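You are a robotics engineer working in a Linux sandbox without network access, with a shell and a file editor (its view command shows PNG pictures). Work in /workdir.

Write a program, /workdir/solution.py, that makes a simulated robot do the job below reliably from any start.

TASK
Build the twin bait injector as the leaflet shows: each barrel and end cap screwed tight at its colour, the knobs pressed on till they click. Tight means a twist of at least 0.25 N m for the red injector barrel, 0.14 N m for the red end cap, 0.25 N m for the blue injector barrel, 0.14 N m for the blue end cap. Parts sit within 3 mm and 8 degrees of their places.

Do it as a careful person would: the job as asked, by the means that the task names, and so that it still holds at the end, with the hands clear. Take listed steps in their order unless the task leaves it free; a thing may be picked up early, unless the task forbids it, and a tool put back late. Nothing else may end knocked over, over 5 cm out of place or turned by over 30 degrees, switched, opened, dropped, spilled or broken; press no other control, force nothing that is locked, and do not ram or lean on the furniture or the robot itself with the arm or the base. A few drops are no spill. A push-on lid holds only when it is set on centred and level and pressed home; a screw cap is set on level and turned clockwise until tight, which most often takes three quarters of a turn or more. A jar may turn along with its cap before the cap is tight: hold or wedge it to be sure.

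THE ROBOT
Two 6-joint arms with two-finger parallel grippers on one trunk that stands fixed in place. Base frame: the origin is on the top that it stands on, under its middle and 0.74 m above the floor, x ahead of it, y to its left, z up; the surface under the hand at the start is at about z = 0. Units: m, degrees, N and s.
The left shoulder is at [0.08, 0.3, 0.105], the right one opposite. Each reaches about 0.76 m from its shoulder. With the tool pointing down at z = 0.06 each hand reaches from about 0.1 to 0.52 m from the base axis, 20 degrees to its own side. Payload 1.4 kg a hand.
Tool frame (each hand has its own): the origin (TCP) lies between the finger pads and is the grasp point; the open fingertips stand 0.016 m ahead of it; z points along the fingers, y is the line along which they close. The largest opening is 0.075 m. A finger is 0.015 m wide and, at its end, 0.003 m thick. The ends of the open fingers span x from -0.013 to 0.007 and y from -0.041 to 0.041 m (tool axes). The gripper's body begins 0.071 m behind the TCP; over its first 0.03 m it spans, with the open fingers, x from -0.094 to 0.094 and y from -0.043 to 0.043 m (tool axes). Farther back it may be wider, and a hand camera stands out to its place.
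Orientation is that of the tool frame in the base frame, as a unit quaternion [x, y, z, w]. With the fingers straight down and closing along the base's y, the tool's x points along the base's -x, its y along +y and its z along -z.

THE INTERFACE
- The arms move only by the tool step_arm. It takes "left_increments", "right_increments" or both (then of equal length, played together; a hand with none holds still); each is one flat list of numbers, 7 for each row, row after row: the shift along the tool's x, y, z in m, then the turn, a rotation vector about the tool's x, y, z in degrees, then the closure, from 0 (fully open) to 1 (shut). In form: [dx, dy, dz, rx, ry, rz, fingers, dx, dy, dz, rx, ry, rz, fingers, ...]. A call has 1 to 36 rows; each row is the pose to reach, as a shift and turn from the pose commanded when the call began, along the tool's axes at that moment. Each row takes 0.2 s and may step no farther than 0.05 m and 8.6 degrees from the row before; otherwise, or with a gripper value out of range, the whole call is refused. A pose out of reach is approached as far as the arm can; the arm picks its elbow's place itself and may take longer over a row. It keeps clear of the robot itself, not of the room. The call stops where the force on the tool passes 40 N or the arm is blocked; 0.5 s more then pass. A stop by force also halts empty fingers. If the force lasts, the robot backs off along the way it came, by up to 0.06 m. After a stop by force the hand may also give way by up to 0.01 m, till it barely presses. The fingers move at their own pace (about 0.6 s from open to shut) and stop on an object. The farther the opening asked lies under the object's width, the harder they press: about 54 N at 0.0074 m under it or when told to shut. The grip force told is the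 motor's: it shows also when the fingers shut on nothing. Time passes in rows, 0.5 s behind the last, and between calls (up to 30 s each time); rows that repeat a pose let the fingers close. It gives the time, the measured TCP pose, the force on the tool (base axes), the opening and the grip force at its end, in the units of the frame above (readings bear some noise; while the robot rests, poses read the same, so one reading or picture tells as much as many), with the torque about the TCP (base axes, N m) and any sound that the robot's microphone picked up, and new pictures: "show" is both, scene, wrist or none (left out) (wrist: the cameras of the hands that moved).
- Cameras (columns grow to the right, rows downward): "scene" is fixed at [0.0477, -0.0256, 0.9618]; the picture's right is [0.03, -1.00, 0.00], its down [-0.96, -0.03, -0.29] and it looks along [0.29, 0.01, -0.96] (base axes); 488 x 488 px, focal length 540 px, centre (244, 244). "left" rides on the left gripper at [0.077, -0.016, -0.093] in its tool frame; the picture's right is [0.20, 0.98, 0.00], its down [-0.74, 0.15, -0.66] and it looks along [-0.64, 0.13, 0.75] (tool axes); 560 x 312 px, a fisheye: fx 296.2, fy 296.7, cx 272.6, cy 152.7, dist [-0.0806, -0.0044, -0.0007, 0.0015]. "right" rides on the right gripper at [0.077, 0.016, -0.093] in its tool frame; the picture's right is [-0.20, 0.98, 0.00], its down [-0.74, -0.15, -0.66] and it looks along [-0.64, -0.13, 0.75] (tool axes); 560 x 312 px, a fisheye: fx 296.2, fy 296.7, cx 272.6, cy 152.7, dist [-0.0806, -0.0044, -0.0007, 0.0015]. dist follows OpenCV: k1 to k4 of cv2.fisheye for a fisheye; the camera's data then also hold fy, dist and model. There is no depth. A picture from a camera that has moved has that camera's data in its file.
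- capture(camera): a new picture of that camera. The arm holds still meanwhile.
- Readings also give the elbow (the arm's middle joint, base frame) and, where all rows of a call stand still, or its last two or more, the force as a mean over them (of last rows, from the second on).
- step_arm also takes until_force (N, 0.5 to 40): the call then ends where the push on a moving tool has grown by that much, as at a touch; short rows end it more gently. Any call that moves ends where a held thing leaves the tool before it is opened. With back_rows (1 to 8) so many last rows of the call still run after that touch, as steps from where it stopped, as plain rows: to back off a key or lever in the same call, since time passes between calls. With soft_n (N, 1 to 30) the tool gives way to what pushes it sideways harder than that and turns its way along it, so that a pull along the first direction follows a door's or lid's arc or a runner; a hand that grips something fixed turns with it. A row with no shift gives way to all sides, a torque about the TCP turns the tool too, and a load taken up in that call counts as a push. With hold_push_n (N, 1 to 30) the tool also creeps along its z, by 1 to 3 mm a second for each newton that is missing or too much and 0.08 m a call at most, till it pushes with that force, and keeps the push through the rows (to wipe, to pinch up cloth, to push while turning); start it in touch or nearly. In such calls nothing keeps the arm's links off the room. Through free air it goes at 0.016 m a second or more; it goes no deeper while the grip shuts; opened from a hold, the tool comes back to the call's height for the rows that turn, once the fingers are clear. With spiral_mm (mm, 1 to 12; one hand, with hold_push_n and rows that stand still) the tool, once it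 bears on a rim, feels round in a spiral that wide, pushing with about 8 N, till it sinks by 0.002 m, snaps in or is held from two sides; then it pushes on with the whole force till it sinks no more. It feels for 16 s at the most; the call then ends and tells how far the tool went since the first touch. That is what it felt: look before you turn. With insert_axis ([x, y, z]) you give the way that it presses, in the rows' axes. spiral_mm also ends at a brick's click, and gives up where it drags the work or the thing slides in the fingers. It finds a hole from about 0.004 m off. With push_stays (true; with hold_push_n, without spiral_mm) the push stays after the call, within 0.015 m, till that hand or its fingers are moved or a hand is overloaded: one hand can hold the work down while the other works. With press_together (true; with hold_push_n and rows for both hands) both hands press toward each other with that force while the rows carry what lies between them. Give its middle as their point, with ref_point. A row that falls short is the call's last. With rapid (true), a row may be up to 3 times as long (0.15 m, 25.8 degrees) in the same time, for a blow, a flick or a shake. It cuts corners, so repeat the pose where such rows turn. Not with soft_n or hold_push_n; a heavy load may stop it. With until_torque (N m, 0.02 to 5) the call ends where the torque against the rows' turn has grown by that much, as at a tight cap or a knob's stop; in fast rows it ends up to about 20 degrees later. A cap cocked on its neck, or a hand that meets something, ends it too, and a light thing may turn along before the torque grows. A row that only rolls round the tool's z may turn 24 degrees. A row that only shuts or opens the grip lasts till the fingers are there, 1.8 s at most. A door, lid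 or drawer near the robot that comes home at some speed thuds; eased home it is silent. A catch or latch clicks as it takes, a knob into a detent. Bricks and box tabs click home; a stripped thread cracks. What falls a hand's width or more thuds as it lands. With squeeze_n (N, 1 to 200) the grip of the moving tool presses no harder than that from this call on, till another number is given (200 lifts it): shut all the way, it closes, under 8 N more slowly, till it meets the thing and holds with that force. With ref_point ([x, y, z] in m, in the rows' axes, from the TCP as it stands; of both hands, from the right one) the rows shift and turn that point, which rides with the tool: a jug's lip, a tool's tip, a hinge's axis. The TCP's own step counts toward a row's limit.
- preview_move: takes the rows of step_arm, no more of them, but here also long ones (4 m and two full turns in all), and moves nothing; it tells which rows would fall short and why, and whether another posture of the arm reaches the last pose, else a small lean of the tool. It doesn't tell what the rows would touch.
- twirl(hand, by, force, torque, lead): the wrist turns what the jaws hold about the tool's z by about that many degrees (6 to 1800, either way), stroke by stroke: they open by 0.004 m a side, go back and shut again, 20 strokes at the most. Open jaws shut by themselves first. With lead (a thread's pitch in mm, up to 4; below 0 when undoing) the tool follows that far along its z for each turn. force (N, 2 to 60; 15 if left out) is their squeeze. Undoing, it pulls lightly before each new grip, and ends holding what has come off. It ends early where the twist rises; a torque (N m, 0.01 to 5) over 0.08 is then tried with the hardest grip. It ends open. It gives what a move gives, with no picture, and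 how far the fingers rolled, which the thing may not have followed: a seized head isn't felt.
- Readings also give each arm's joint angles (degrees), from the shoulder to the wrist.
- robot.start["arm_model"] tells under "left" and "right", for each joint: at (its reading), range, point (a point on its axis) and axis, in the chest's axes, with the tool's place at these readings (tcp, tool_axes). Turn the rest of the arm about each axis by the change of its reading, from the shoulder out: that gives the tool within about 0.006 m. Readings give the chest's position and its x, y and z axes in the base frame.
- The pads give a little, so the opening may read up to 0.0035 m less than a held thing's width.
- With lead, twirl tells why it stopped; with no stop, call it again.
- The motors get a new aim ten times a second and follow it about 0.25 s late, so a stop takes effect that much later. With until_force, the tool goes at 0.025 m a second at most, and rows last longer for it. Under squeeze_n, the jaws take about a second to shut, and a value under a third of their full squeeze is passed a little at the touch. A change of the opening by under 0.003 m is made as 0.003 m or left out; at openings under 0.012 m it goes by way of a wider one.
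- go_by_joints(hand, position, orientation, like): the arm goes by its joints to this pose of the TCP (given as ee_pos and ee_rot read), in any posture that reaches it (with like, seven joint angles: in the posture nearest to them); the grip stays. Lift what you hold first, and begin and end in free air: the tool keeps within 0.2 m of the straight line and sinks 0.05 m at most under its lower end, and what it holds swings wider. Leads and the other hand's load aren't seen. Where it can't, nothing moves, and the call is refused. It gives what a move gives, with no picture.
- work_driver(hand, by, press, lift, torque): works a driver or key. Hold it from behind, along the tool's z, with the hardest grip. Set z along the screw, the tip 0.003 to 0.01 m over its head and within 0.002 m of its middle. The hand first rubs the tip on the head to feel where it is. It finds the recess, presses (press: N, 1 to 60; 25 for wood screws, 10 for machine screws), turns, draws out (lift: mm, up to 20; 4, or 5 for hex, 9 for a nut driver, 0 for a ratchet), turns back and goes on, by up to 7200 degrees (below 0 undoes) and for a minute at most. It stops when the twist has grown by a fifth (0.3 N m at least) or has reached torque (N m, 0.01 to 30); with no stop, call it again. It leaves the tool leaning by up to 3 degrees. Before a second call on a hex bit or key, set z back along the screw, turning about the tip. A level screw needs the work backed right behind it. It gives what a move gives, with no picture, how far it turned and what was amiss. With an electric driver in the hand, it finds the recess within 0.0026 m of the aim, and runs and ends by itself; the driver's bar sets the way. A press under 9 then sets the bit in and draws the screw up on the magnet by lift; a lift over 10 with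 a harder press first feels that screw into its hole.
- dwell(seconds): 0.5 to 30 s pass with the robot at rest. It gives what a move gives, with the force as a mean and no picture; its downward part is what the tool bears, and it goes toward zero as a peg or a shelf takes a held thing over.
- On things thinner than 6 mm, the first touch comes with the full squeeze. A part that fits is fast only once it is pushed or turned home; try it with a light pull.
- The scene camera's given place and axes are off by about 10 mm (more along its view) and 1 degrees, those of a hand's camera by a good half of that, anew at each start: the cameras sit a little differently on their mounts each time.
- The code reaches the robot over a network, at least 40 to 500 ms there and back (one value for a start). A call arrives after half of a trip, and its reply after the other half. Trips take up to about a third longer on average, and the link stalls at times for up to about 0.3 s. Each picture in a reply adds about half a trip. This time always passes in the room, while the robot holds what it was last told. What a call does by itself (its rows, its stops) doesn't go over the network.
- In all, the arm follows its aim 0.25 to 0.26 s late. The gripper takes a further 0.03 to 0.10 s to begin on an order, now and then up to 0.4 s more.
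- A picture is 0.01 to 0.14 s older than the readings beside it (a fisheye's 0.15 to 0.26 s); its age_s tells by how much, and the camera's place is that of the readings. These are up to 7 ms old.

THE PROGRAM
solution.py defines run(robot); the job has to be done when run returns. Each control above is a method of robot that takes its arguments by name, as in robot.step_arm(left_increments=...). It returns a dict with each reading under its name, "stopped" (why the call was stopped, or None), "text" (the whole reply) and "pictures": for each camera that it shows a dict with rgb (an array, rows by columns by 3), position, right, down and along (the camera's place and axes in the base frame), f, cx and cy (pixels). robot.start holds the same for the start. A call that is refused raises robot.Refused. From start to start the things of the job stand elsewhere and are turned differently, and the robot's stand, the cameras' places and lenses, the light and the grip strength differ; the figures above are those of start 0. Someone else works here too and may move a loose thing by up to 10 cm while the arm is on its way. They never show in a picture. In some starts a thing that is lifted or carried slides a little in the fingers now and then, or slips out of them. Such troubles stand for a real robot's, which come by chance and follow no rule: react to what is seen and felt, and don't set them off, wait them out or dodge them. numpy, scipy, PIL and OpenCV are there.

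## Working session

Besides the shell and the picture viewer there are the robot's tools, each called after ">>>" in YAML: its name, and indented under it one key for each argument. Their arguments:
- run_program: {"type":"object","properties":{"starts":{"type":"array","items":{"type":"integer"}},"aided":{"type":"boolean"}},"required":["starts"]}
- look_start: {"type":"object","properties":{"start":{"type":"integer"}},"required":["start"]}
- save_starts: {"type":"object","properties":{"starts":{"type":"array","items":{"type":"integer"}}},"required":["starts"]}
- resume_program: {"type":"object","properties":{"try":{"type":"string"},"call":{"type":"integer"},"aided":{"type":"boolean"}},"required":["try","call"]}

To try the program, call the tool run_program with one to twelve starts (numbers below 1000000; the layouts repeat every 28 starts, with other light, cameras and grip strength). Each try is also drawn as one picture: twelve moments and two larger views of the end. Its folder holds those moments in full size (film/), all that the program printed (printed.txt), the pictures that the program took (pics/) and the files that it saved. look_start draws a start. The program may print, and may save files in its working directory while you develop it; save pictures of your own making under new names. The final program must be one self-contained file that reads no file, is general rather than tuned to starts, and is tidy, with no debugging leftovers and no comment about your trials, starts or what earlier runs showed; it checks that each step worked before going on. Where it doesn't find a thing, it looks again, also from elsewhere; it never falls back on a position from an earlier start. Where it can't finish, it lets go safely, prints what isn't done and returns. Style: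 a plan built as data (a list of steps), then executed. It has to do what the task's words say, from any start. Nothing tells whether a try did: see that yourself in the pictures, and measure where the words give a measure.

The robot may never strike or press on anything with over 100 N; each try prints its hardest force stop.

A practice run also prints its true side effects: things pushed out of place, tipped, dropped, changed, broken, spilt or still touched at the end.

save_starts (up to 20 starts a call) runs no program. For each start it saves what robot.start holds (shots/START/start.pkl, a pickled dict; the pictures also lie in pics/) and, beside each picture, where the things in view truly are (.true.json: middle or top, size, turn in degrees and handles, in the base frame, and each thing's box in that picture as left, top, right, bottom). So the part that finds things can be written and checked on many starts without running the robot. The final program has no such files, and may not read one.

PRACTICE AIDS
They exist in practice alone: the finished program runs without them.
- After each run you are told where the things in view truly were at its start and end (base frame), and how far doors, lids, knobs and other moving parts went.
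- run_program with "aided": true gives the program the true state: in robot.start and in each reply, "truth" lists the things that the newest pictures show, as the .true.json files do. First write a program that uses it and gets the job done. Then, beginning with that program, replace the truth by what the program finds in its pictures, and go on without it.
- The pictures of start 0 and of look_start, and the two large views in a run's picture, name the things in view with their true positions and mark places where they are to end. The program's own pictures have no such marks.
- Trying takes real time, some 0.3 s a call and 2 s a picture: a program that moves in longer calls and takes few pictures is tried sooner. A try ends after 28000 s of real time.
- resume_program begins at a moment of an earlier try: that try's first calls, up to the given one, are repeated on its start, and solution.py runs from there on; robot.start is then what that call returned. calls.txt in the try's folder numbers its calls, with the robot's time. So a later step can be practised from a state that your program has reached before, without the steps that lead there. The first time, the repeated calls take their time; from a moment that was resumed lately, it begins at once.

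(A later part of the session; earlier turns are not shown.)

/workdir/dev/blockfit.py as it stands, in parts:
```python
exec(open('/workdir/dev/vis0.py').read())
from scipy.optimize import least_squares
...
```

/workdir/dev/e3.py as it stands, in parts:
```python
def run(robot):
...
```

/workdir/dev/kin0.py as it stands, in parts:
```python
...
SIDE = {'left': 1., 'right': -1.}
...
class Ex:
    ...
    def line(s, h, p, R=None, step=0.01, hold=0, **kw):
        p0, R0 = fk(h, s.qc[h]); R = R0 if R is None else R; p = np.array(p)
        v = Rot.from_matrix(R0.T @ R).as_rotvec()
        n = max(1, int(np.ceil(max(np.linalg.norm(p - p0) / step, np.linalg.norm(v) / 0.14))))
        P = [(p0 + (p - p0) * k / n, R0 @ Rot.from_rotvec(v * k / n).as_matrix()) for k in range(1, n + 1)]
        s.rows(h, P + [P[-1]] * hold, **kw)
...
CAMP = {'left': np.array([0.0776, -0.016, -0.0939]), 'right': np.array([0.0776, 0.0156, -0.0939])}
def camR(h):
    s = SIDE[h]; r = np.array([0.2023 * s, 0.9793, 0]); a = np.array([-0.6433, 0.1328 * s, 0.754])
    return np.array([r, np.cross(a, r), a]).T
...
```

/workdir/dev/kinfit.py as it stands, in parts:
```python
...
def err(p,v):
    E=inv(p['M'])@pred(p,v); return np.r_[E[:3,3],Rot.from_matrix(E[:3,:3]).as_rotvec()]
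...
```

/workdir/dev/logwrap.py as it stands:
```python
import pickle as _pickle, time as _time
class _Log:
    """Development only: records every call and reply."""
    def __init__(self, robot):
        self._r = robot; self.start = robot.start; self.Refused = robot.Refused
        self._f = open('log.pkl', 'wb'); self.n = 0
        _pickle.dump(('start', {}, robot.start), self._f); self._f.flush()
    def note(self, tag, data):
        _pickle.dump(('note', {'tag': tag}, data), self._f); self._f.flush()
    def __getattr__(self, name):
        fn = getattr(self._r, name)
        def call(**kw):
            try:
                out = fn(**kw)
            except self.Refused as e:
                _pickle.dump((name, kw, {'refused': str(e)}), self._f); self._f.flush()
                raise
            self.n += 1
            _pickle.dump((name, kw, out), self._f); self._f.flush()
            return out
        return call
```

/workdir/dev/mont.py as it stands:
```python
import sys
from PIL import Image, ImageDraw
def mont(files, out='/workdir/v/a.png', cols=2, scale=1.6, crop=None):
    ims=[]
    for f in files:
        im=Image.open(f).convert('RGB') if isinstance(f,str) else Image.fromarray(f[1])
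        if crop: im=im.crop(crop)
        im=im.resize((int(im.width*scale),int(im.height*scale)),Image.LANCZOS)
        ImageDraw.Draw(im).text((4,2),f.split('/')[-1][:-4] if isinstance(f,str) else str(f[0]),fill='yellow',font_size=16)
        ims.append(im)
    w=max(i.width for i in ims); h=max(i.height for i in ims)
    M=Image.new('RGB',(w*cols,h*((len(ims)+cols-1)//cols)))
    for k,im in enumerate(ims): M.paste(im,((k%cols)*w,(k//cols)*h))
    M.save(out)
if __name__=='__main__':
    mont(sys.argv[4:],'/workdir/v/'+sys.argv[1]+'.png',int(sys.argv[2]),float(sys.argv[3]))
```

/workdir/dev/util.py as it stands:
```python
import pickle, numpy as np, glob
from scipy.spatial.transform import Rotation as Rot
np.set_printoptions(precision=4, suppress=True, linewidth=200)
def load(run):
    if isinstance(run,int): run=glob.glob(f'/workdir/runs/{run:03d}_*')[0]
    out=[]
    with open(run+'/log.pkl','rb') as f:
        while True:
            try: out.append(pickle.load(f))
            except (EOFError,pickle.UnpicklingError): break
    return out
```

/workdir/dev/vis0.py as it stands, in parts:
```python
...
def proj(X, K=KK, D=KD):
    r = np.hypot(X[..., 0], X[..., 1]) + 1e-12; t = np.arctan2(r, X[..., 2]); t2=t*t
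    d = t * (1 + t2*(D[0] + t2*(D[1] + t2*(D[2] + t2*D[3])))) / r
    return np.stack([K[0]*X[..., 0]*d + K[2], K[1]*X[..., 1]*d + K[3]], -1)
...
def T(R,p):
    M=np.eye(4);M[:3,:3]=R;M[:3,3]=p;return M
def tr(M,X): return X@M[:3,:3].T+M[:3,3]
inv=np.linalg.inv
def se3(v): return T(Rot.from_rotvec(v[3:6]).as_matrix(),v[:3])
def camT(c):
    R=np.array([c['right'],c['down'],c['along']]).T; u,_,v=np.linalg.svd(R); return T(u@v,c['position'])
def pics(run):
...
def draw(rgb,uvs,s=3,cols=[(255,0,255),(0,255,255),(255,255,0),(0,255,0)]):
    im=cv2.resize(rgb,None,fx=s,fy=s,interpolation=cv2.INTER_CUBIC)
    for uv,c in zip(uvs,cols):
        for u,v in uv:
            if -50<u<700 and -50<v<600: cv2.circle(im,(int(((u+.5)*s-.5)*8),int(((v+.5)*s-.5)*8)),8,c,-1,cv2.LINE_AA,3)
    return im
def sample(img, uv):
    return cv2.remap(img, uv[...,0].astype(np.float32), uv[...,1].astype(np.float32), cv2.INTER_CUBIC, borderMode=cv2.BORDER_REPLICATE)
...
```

```bash
cd /workdir
cat > /tmp/a.py <<'E'
exec(open('/workdir/dev/vis0.py').read())
P,st=pics('/workdir/runs/006_start11')
Q=[p for p in P if p['h']=='left'][24:]
print([p['last']['left_gripper_width'] for p in Q])
ims=[]
for p in (Q[4],Q[1]):
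    im=(255*(p['rgb']/255.)**0.55).astype(np.uint8)[80:,70:490]
    im=cv2.resize(im,None,fx=4,fy=4,interpolation=cv2.INTER_CUBIC)
    for u in range(80,490,20): cv2.putText(im,str(u),((u-70)*4-12,24),0,.45,(255,0,0),1); cv2.line(im,((u-70)*4+2,28),((u-70)*4+2,40),(255,0,0))
    for v in range(100,312,20): cv2.putText(im,str(v),(0,(v-80)*4+6),0,.45,(255,0,0),1); cv2.line(im,(30,(v-80)*4+2),(42,(v-80)*4+2),(255,0,0))
    ims.append(('',im))
mont(ims,cols=1,scale=1)
E
python3 /tmp/a.py
```

```text
[0.053, 0.0301, 0.0149, 0.0, 0.0744]
```

View /workdir/v/a.png

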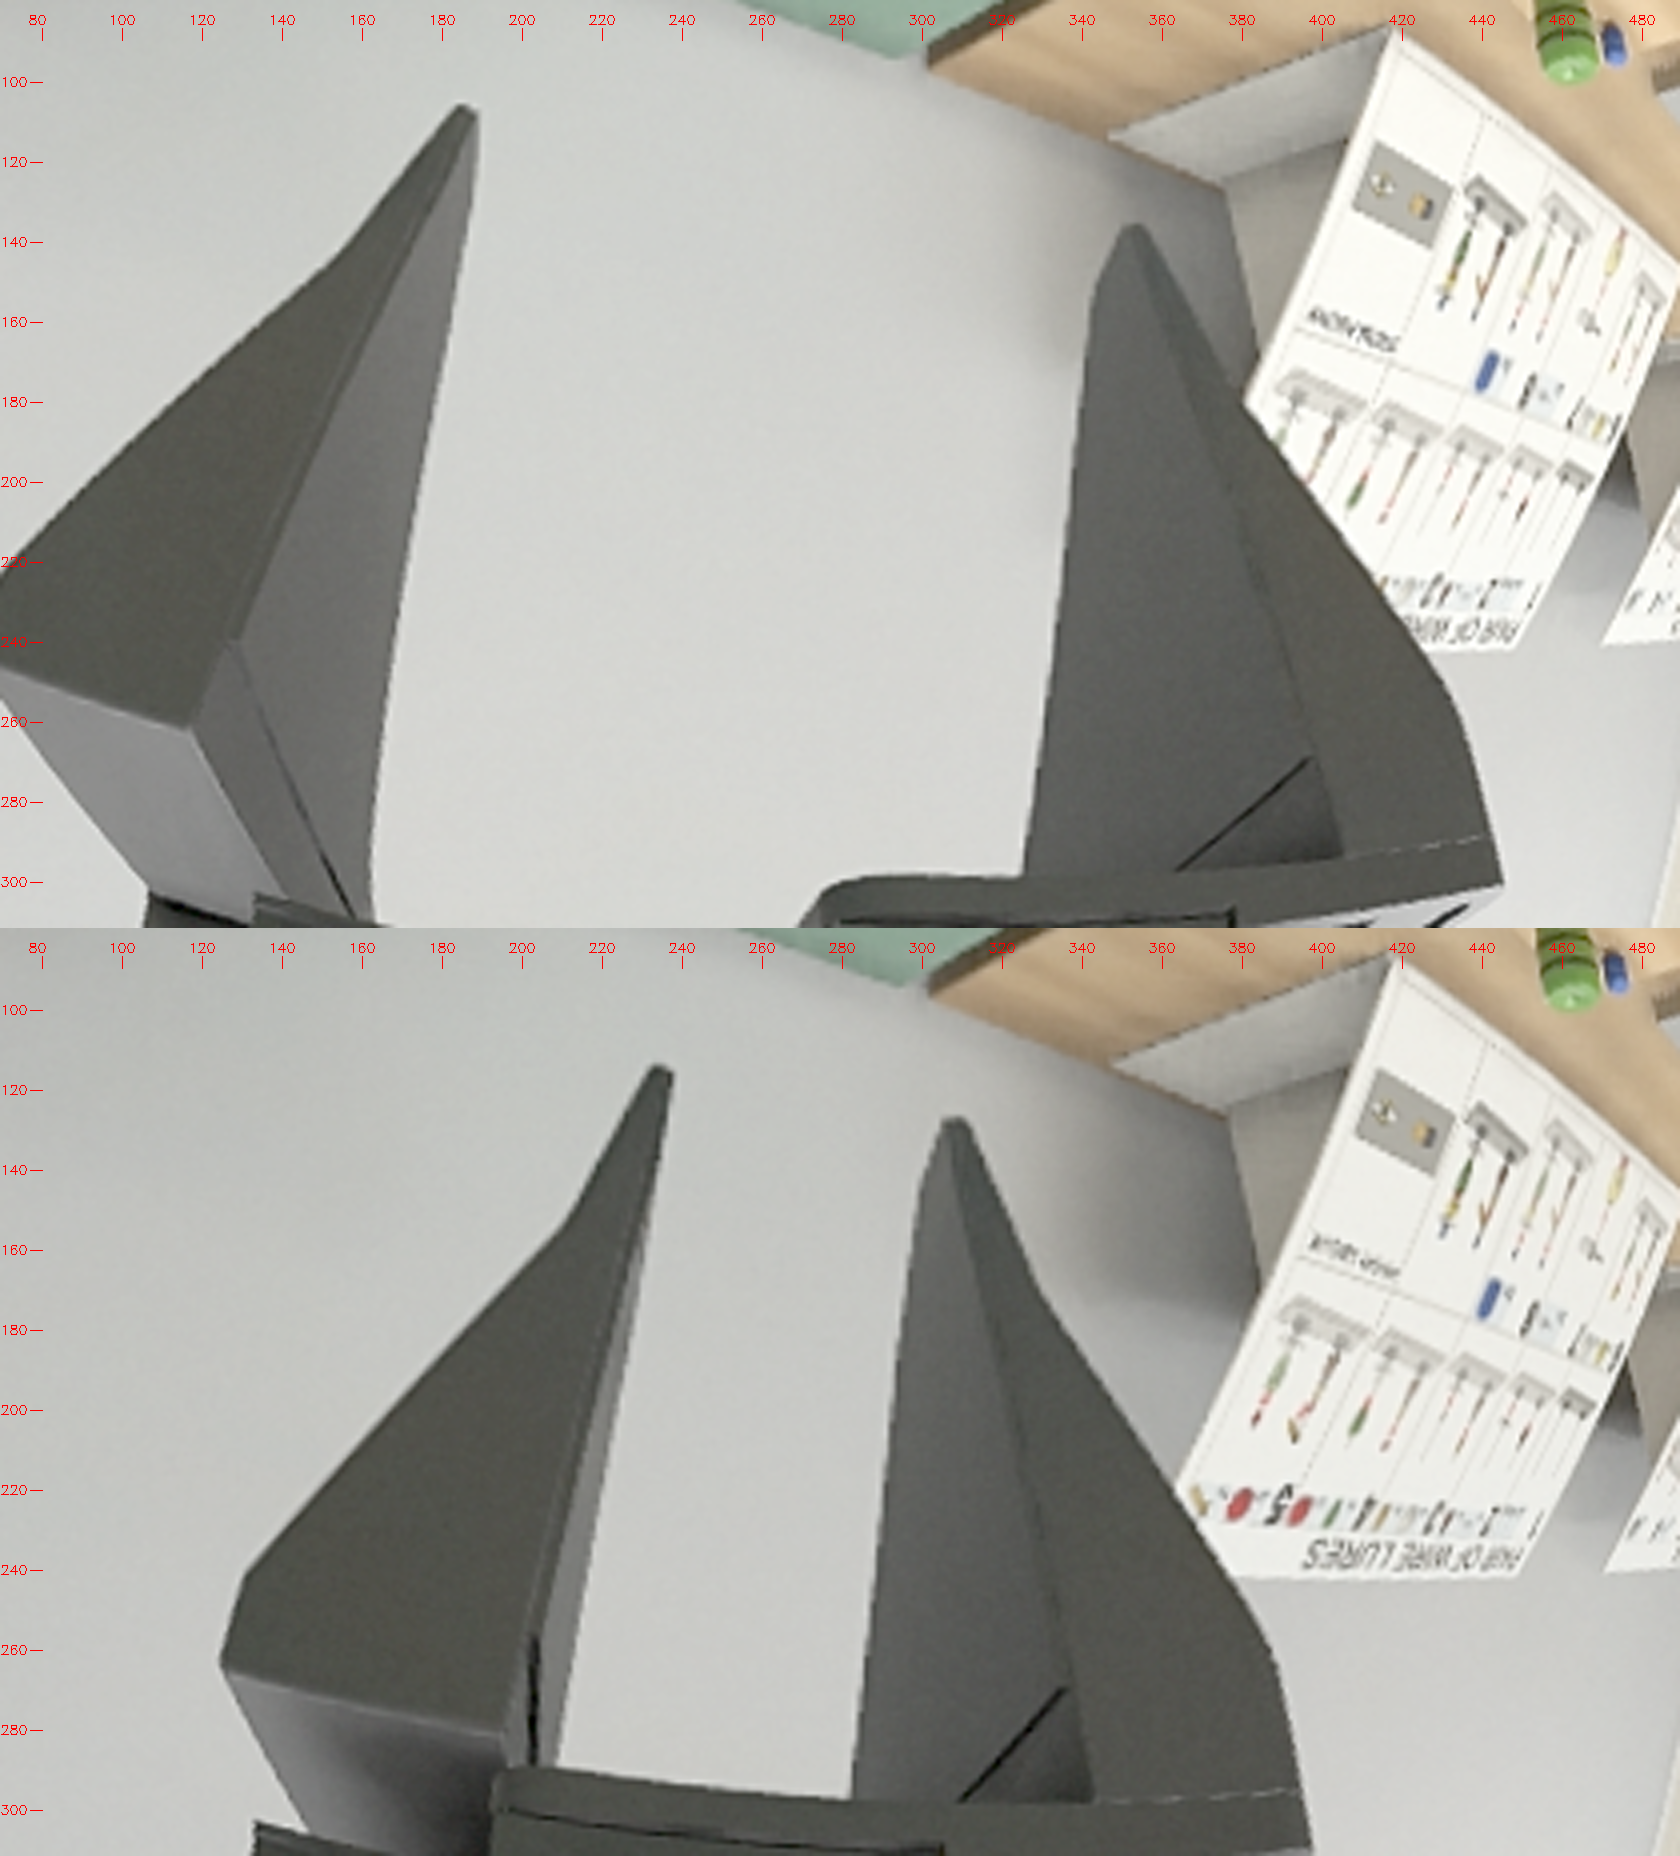

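```bash
cd /workdir; cat > dev/fingerfit.py <<'E'
exec(open('/workdir/dev/vis0.py').read())
from scipy.optimize import least_squares
C0={h:T(camR(h),CAMP[h]) for h in SIDE}
def tri(obs,t=None):
    M=inv(C0['left']@se3([.001,0,-.001,0,0,0]))
    f=lambda v: np.concatenate([proj(tr(M,np.array([v[0],s*(w/2+(v[1] if t is None else t)),v[2]])))-uv for s,w,uv in obs])
    r=least_squares(f,[0,0.001,-0.02]); print((r.x*1000).round(1),r.fun.round(1)); return np.array([r.x[0],r.x[1] if t is None else t,r.x[2]])
a,b=.0744,.0301
V=np.array([tri([(1,a,(325,298)),(1,b,(282,297))],0),tri([(1,a,(343,151)),(1,b,(299,145))],0),tri([(1,a,(350.5,136)),(1,b,(305.5,127.5)),(-1,a,(188.5,107)),(-1,b,(237.5,115.5))],0),
 tri([(1,a,(355,136)),(1,b,(310.5,127.5)),(-1,a,(183.5,105.5)),(-1,b,(232.5,113.5))]),tri([(-1,a,(154,143)),(-1,b,(211,154)),(1,b,(329,171))]),tri([(-1,b,(131,241)),(1,a,(431,251)),(1,b,(387,260))])])
tri([(-1,a,(117,261)),(-1,b,(194,282))],0); tri([(-1,b,(125,263)),(-1,a,(66,244))])
NS=[24,3,2,8,16]
def fmodel(V,w):
    X=[];Tn=[];S=[]
    for s in (-1,1):
        W=V*[1,s,1]+[0,s*w/2,0]
        for i,n in enumerate(NS):
            t=(np.arange(n)+1)/(n+1)*(0.8 if i==0 else 1)+(0.2 if i==0 else 0); X.append(W[i]+t[:,None]*(W[i+1]-W[i])); Tn.append(np.tile((W[i+1]-W[i])/np.linalg.norm(W[i+1]-W[i])*s,(n,1))); S+=[i]*n
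    return np.concatenate(X),np.concatenate(Tn),np.array(S)
def fmeas(p,M,V,reach):
    X,t,S=fmodel(V,p['w']); uv=proj(tr(M,X)); tan=proj(tr(M,X+t*1e-4))-uv; tan/=np.linalg.norm(tan,axis=1)[:,None]; n=np.c_[tan[:,1],-tan[:,0]]
    img=p['rgb'].astype(np.float32); s=np.arange(-reach-1,reach+1.01,.5)
    prof=sum(sample(img,uv[:,None]+s[None,:,None]*n[:,None]+k*tan[:,None]*.7) for k in(-1,0,1)).sum(2)/9
    g=prof[:,2:]-prof[:,:-2]; s=s[1:-1]; 
    if reach>4: g=g/(prof[:,:-2]+10)**1.5*600
    k=np.clip(g.argmax(1),1,len(s)-2); i=np.arange(len(uv)); A,B,Cc=g[i,k-1],g[i,k],g[i,k+1]
    off=s[k]+np.clip(0.25*(A-Cc)/np.minimum(A-2*B+Cc,-1e-6),-.5,.5); okk=(B>8)&(uv[:,1]<285)
    return dict(i=np.flatnonzero(okk),n=n[okk],e=(uv+off[:,None]*n)[okk],S=S[okk])
def fres(p,M,V): m=p['m']; return ((proj(tr(M,fmodel(V,p['w'])[0][m['i']]))-m['e'])*m['n']).sum(1)
cams=[]
for run in sorted(glob.glob('/workdir/runs/006_*')):
    P,st=pics(run)
    for h in SIDE:
        Q=[p for p in P if p['h']==h][24:]
        cams.append(dict(h=h,name=run[-7:],v=np.zeros(6),P=[dict(rgb=p['rgb'],w=w) for p,w in zip(Q,(.0525,.03,0,0,.075)) if w]))
for s in range(27):
    d=pickle.load(open(f'/workdir/shots/{s}/start.pkl','rb'))
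    for h in SIDE: cams.append(dict(h=h,name=s,v=np.zeros(6),P=[dict(rgb=d['pictures'][h]['rgb'],w=.075)]))
SG=np.r_[.004,.004,.006,[np.radians(.4)]*3]
Mof=lambda c,v: inv(C0[c['h']]@se3(v))
def fitcam(c,V,sched):
    for reach in sched:
        for p in c['P']: p['m']=fmeas(p,Mof(c,c['v']),V,reach)
        c['v']=least_squares(lambda v: np.r_[np.concatenate([fres(p,Mof(c,v),V) for p in c['P']]),v/SG*min(reach,3)/3],c['v'],loss='cauchy',f_scale=reach/6,x_scale=SG,max_nfev=8).x
for c in cams: fitcam(c,V,[30,20,10,5,3])
free=[k for k in range(18) if k not in (1,4,7,2,17)]
for it in range(4):
    H=np.zeros((len(free),)*2);g=np.zeros(len(free));keep=[]
    for c in cams:
        f=lambda v,V: np.r_[np.concatenate([fres(p,Mof(c,v),V) for p in c['P']]),v/SG]
        r=f(c['v'],V); w=1/np.sqrt(1+(r/.4)**2)*(1 if len(c['P'])>1 else .5); w[-6:]=1
        A=np.array([f(c['v']+np.eye(6)[j]*1e-5,V)-r for j in range(6)]).T/1e-5*w[:,None]
        Bm=np.array([f(c['v'],V+np.eye(18)[j].reshape(6,3)*1e-5)-r for j in free]).T/1e-5*w[:,None]
        Ap=np.linalg.pinv(A); Br=Bm-A@(Ap@Bm); H+=Br.T@Br; g+=Br.T@(r*w); keep.append((Ap@(r*w),Ap@Bm))
    d=-np.linalg.solve(H+np.eye(len(free))/.003**2,g); V.ravel()[free]+=d
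    for c,(a_,b_) in zip(cams,keep): c['v']+=-a_-b_@d; fitcam(c,V,[3,2])
    print((V*1000).round(2).tolist())
for c in cams[:6]:
    r=np.concatenate([fres(p,Mof(c,c['v']),V) for p in c['P']]); S=np.concatenate([p['m']['S'] for p in c['P']])
    print(c['name'],c['h'],(c['v'][:3]*1000).round(1),np.degrees(c['v'][3:]).round(2),[float(np.sqrt(np.mean(r[S==k]**2)).round(2)) for k in range(5)])
A=np.array([c['v'] for c in cams[6:]])*np.r_[[1000]*3,[57.3]*3]; print(np.median(A[0::2],0),np.median(A[1::2],0),A.std(0)); print([np.r_[c['v'][:3]*1000].round(1).tolist() for c in cams[6:] if c['name'] in (11,16,24)])
print([round(float(np.median(abs(fres(c['P'][0],Mof(c,c['v']),V)))),2) for c in cams[6:]])
c=cams[1]; mont([(i,draw(p['rgb'],[proj(tr(Mof(c,c['v']),fmodel(V,p['w'])[0]))],4)[300:1200,300:1900]) for i,p in enumerate(c['P'][1:2])],cols=1,scale=1)
E
time python3 dev/fingerfit.py
```

```text
[-48.8 -77.8 -45.7] [ 0.7  0.1 -1.1 -0.1]
[-5.4  1.  12.5] [-0.3  0.6  0.5 -0.6]
[ 5.6 38.7 11.6] [ 0.5 -0.6  0.4 -0.4  1.1  1.3  1.4  0.2]
[ 4.7  3.  13.7] [ 0.  -0.7  0.8 -0.4  0.6  1.1 -0.2  0.2]
[  4.    8.2 -13.1] [ 1.3  1.2 -0.2 -0.9  1.1  0.1]
[ -1.8  28.6 -50. ] [ 2.  -7.2  0.   8.1  0.8  1.2]
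[ 21.6   1.  -71.1] [-0.1  0.9 22.6  1.4]
[  1.7  27.2 -62.6] [-0.1  0.2  0.1 -0.3]
[[-49.74, 0.0, -45.75], [-5.94, 0.0, 15.77], [6.06, 0.0, 15.19], [5.83, 2.8, 16.16], [6.07, 7.57, -11.59], [4.91, 24.68, -49.99]]
[[-49.95, 0.0, -45.75], [-5.91, 0.0, 15.7], [6.19, 0.0, 15.3], [6.41, 2.65, 15.97], [6.7, 7.39, -11.8], [6.36, 23.63, -49.99]]
[[-50.13, 0.0, -45.75], [-5.88, 0.0, 15.49], [6.17, 0.0, 15.23], [6.64, 2.61, 15.76], [6.95, 7.33, -12.05], [6.85, 23.23, -49.99]]
[[-50.27, 0.0, -45.75], [-5.84, 0.0, 15.35], [6.13, 0.0, 15.19], [6.72, 2.59, 15.67], [7.06, 7.3, -12.21], [7.09, 23.02, -49.99]]
start11 left [ 1.2 -1.5  1.8] [ 0.52  0.11 -0.37] [1.04, 0.71, 0.3, 0.6, 0.64]
start11 right [ 4.8 -1.7  7.9] [ 0.02  0.5  -0.13] [1.08, 0.7, 0.17, 0.33, 0.37]
start16 left [-2.4 -3.5  0.5] [ 0.06 -0.07 -0.04] [0.98, 0.61, 0.36, 0.38, 0.42]
start16 right [-0.5  3.3 -0.1] [-0.1  -0.01  0.07] [1.04, 0.35, 0.28, 0.32, 0.32]
start24 left [-1.5  1.4 -7.6] [0.19 0.31 0.15] [1.0, 0.44, 0.24, 0.32, 0.34]
start24 right [-1.4  1.4 -7.9] [ 0.1  -0.2  -0.15] [1.04, 0.38, 0.2, 0.39, 0.45]
[-2.0829 -0.1896  1.272  -0.0553  0.5182 -0.1966] [ 0.394   0.5692 -0.6392  0.0554 -0.0398  0.1005] [3.6188 3.2555 5.6106 0.3659 0.483  0.3326]
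[[-0.3, -1.7, 1.3], [6.1, -1.7, 7.2], [-2.8, -3.7, -0.4], [-0.4, 3.5, -0.9], [-2.3, 1.2, -8.2], [-1.0, 1.3, -8.3]]
[0.16, 0.11, 0.14, 0.15, 0.15, 0.14, 0.14, 0.17, 0.12, 0.11, 0.12, 0.12, 0.14, 0.1, 0.16, 0.2, 0.13, 0.12, 0.14, 0.22, 0.14, 0.16, 0.13, 0.18, 0.13, 0.18, 0.12, 0.09, 0.13, 0.14, 0.14, 0.12, 0.15, 0.15, 0.15, 0.16, 0.13, 0.17, 0.14, 0.12, 0.15, 0.14, 0.16, 0.22, 0.17, 0.16, 0.17, 0.21, 0.15, 0.12, 0.15, 0.17, 0.17, 0.16]
real	0m32.954s
user	0m32.034s
sys	0m0.430s
```

```bash
cd /workdir; sed -i 's/^NS=\[24,3,2,8,16\]/V=np.array([[-50.3,0,-45.75],[-21,0,-8],[-5.85,0,15.3],[6.1,0,15.2],[6.7,2.6,15.7],[7.06,7.3,-12.2],[7.1,23,-50]])\/1000; NS=[14,10,3,2,8,16]/; s/^free=.*/free=[k for k in range(21) if k not in (1,4,7,10,2,20)]/; s/np.eye(18)\[j\].reshape(6,3)/np.eye(21)[j].reshape(7,3)/; s/for k in range(5)\])/for k in range(6)])/' dev/fingerfit.py; cat >> dev/fingerfit.py <<'E'
pickle.dump({(c['name'],c['h']):c['v'] for c in cams},open('/tmp/mounts.pkl','wb'))
E
python3 dev/fingerfit.py | tail -10 | head -8
cat > /tmp/a.py <<'E'
exec(open('/workdir/dev/vis0.py').read())
ims=[]
for s,h in ((1,'left'),(3,'left'),(0,'left'),(12,'right')):
    d=pickle.load(open(f'/workdir/shots/{s}/start.pkl','rb')); c=d['pictures']['scene']; M=inv(camT(c))@T(Rot.from_quat(d[h+'_ee_rot']).as_matrix(),d[h+'_ee_pos'])
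    pr=lambda X: (lambda Y: Y[:,:2]/Y[:,2:]*c['f']+244)(tr(M,np.array(X)/1000))
    F=np.array([[7,0,16],[-6,0,16],[-21,0,-8],[-50,0,-46],[-94,0,-60],[-94,0,-71],[7,0,-71],[7,27,-62],[7,7,-12],[7,0,16]])
    im=cv2.resize((255*(c['rgb']/255.)**.55).astype(np.uint8),None,fx=5,fy=5,interpolation=cv2.INTER_CUBIC)
    for L,col in [(F*[1,1,1]+[0,37.5,0],(255,0,255)),(F*[1,-1,1]-[0,37.5,0],(0,255,255)),([[-94,-43,-71],[-94,43,-71],[7,43,-71],[7,-43,-71],[-94,-43,-71]],(255,255,0)),([[-44,0,-71],[-44,0,-166],[-44,0,-240]],(0,255,0)),([[77,-16*SIDE[h],-94],[-20,0,-125]],(255,0,0))]:
        cv2.polylines(im,[(pr(L)*5+2).astype(np.int32)],False,col,1,cv2.LINE_AA)
    u,v=(pr([[-30,0,-120]])[0]*5).astype(int); r=450 if s<5 and s else 330
    ims.append((s,cv2.resize(cv2.copyMakeBorder(im,500,500,500,500,0)[v+500-r:v+500+r,u+500-r:u+500+r],(750,750))))
mont(ims,cols=2,scale=1)
E
python3 /tmp/a.py
```

```text
[[-49.84, 0.0, -45.75], [-24.59, 0.0, -10.11], [-5.4, 0.0, 15.21], [5.98, 0.0, 15.25], [6.79, 2.56, 15.58], [7.19, 7.25, -12.44], [7.34, 22.76, -50.0]]
start11 left [ 1.2 -1.4  1.9] [ 0.55  0.12 -0.4 ] [1.44, 0.75, 0.77, 0.27, 0.65, 0.71]
start11 right [ 4.9 -1.5  7.9] [ 0.06  0.43 -0.06] [1.44, 0.59, 0.72, 0.22, 0.38, 0.46]
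start16 left [-2.4 -3.4  0.7] [ 0.09 -0.04 -0.09] [1.33, 0.59, 0.67, 0.4, 0.42, 0.51]
start16 right [-0.4  3.4 -0. ] [-0.08 -0.05  0.13] [1.45, 0.45, 0.38, 0.33, 0.36, 0.39]
start24 left [-1.7  1.5 -7.5] [0.25 0.39 0.07] [1.36, 0.49, 0.46, 0.27, 0.37, 0.44]
start24 right [-1.4  1.4 -7.8] [ 0.12 -0.18 -0.13] [1.45, 0.56, 0.38, 0.2, 0.42, 0.5]
[-1.7252 -0.1848  1.1855 -0.06    0.423  -0.2118] [ 0.2802  0.5762 -0.7637  0.0523 -0.0256  0.1295] [3.5441 3.2366 5.6272 0.3644 0.4337 0.3407]
```

View /workdir/v/a.png

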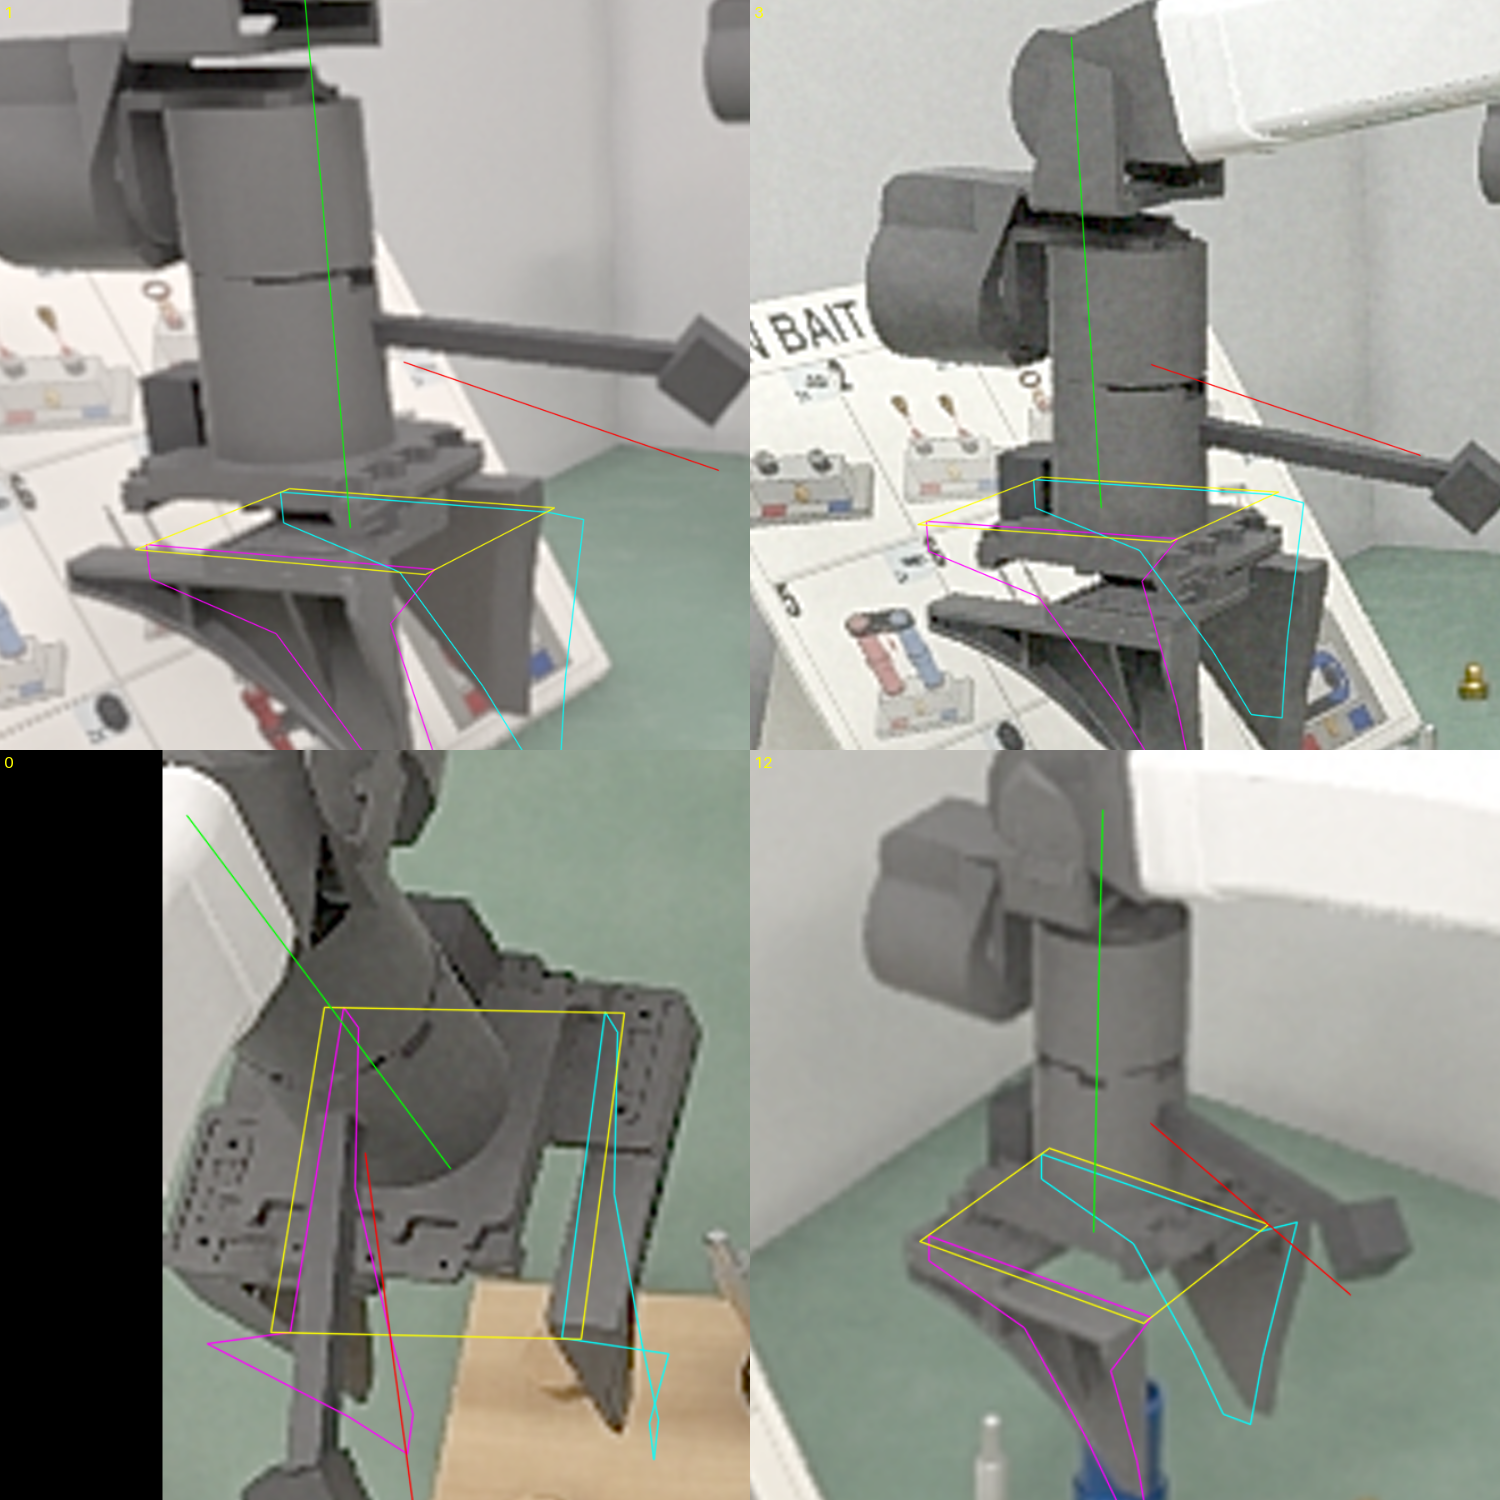

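```bash
cd /workdir; sed -i 's/^free=.*/free=[k for k in range(21) if k not in (2,20,5)]/; s/for it in range(4):/for it in range(6):/' dev/fingerfit.py; python3 dev/fingerfit.py | tail -10 | head -8
cat > /tmp/a.py <<'E'
exec(open('/workdir/dev/kinfit.py').read().split("if __name__=='__main__':\n  for run")[0])
mounts=pickle.load(open('/tmp/mounts.pkl','rb'))
for p in G:
    p['key']=(p['run'][-7:],p['h'])
for key in sorted(set(p['key'] for p in G)):
    Q=[p for p in G if p['key']==key]; mv=mounts[key]; m0=np.r_[mv[:3]*1000,np.degrees(mv[3:])]
    for name,ms in (('free',[5,5,5,.7,.7,.7]),('tied',[.3,.3,.3,.25,.15,.15])):
        sg=np.r_[[3]*6,ms,.5,.5,.5,[1e-6]*24]; mu=np.zeros(39); mu[6:12]=m0
        for j,s in {16:.1,17:.2,18:.5,19:.5,**{j:.2 for j in range(21,27)},29:3}.items(): sg[j]=s
        fr=np.flatnonzero(sg>1e-5)
        def full(x): v=mu.copy(); v[fr]+=x; return v
        def f(x):
            R=np.array([p['L']@err(p,full(x)) for p in Q])/.15; n=np.linalg.norm(R,axis=1,keepdims=True)
            return np.r_[(R*np.sqrt(9*np.log1p(n*n/9))/n).ravel(),x/sg[fr]]
        x=least_squares(f,np.zeros(len(fr)),max_nfev=14).x; v=full(x)
        px=np.array([np.linalg.norm(p['L']@err(p,v)) for p in Q])
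        print(key,name,'px %.2f'%np.median(px),v[:6].round(1),x[6:12].round(1),x[12:15].round(1),x[15:].round(2))
E
python3 /tmp/a.py
```

```text
[[-60.14, 3.26, -45.75], [-25.65, 0.7, -8.0], [-5.14, -0.02, 14.87], [5.71, 0.28, 15.61], [6.45, 2.83, 15.89], [6.71, 7.62, -12.11], [6.75, 23.4, -50.0]]
start11 left [ 1.4 -1.4  0. ] [ 0.42  0.03 -0.29] [0.45, 0.52, 0.54, 0.33, 0.49, 0.43]
start11 right [ 4.8 -1.7  7.1] [-0.06  0.56 -0.19] [0.27, 0.43, 0.63, 0.18, 0.24, 0.27]
start16 left [-2.2 -3.6 -0.5] [-0.08 -0.19  0.08] [0.32, 0.42, 0.6, 0.28, 0.34, 0.38]
start16 right [-0.7  3.4 -1. ] [-0.17  0.14 -0.03] [0.35, 0.36, 0.31, 0.21, 0.24, 0.25]
start24 left [-1.3  1.4 -8.7] [0.09 0.19 0.25] [0.31, 0.37, 0.41, 0.25, 0.26, 0.27]
start24 right [-1.9  1.3 -9.2] [-0.02  0.05 -0.33] [0.4, 0.45, 0.36, 0.21, 0.31, 0.31]
[-0.8934 -0.085   0.7674 -0.0208  0.1135 -0.0598] [-0.2156  0.8144 -1.2     0.0888  0.121  -0.0171] [3.3873 3.2879 5.7109 0.3646 0.2866 0.3004]
('start11', 'left') free px 0.29 [-0.2 -0.7  0.2 -0.9  0.3  0.1] [-1.1  1.3 -0.6  0.   0.2  0.2] [ 0.   0.3 -0.2] [ 0.02  0.11  0.28  0.32 -0.15  0.06 -0.03 -0.05 -0.02 -0.1  -1.79]
('start11', 'left') tied px 0.28 [-0.2 -0.6  0.1 -0.9  0.3  0.2] [-0.3  0.2  0.1 -0.1 -0.   0.2] [ 0.   0.5 -0.1] [ 0.02  0.11  0.37  0.64 -0.15  0.06 -0.03 -0.05 -0.02 -0.11 -0.71]
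('start11', 'right') free px 0.33 [-0.1  1.8 -2.2  1.7 -2.5  2.3] [-0.6 -0.9 -0.  -0.1  0.  -0.1] [ 1.5  0.1 -0.7] [-0.05  0.21  0.8  -0.54 -0.19 -0.01  0.03 -0.01 -0.05 -0.21  3.58]
('start11', 'right') tied px 0.35 [-0.1  1.6 -2.3  1.8 -2.5  2.4] [-0.1 -0.2 -0.2 -0.  -0.1 -0. ] [ 1.6  0.1 -0.7] [-0.03  0.23  0.75 -0.56 -0.19 -0.01  0.03 -0.01 -0.04 -0.2   2.95]
('start16', 'left') free px 0.47 [-0.5 -2.5  2.  -2.1 -0.5  0.6] [ 0.7  2.7 -4.4 -0.3 -0.2 -0.2] [-0.6  0.6 -0.1] [ 0.18 -0.08 -0.24  0.32 -0.21 -0.1  -0.05 -0.07 -0.13  0.01 -4.38]
('start16', 'left') tied px 0.54 [-0.5 -3.1  1.9 -2.4 -0.5  0.7] [ 0.1  0.1 -0.5 -0.2 -0.  -0.1] [-0.8  0.9 -0. ] [ 0.21  0.    0.26  1.99 -0.22 -0.1  -0.04 -0.05 -0.17 -0.03 -1.11]
('start16', 'right') free px 0.33 [-0.9  0.9 -0.3  1.2  1.  -1.6] [ 0.5  0.9 -2.6 -0.3 -0.1 -0. ] [-0.2 -0.2 -0.3] [-0.01 -0.03  0.31 -0.   -0.21 -0.12 -0.06 -0.05 -0.1  -0.02 -0.95]
('start16', 'right') tied px 0.37 [-0.9  0.5 -0.7  1.1  1.  -1.6] [ 0.  -0.  -0.3 -0.1 -0.  -0.1] [-0.4 -0.4 -0.3] [ 0.01  0.07  0.49  0.88 -0.21 -0.12 -0.06 -0.06 -0.11  0.    0.39]
('start24', 'left') free px 0.41 [ 1.  -0.8  1.5 -1.3 -1.7 -0.1] [-0.7  1.3 -1.9 -0.1  0.1  0.1] [ 0.1 -0.   0.4] [ 0.07  0.01  0.59  0.38 -0.17 -0.03  0.01 -0.03 -0.02 -0.    1.28]
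('start24', 'left') tied px 0.38 [ 1.  -0.9  1.4 -1.3 -1.7 -0. ] [-0.1  0.  -0.2 -0.1  0.   0.1] [0.  0.2 0.4] [ 0.07  0.04  0.77  1.04 -0.17 -0.02  0.   -0.04 -0.03 -0.02  3.27]
('start24', 'right') free px 0.31 [-0.4  0.9 -0.4  0.6 -0.9  0.7] [ 0.5  0.1 -1.6 -0.2 -0.1 -0.2] [ 0.5  0.2 -0.6] [-0.02  0.04  0.23  0.34 -0.24 -0.01 -0.06 -0.11 -0.09 -0.11  0.62]
('start24', 'right') tied px 0.32 [-0.4  0.6 -0.5  0.5 -0.9  0.7] [ 0.1 -0.1 -0.3 -0.1 -0.1 -0.2] [ 0.4  0.1 -0.7] [-0.    0.08  0.34  0.85 -0.24 -0.02 -0.06 -0.11 -0.1  -0.08  1.42]
```

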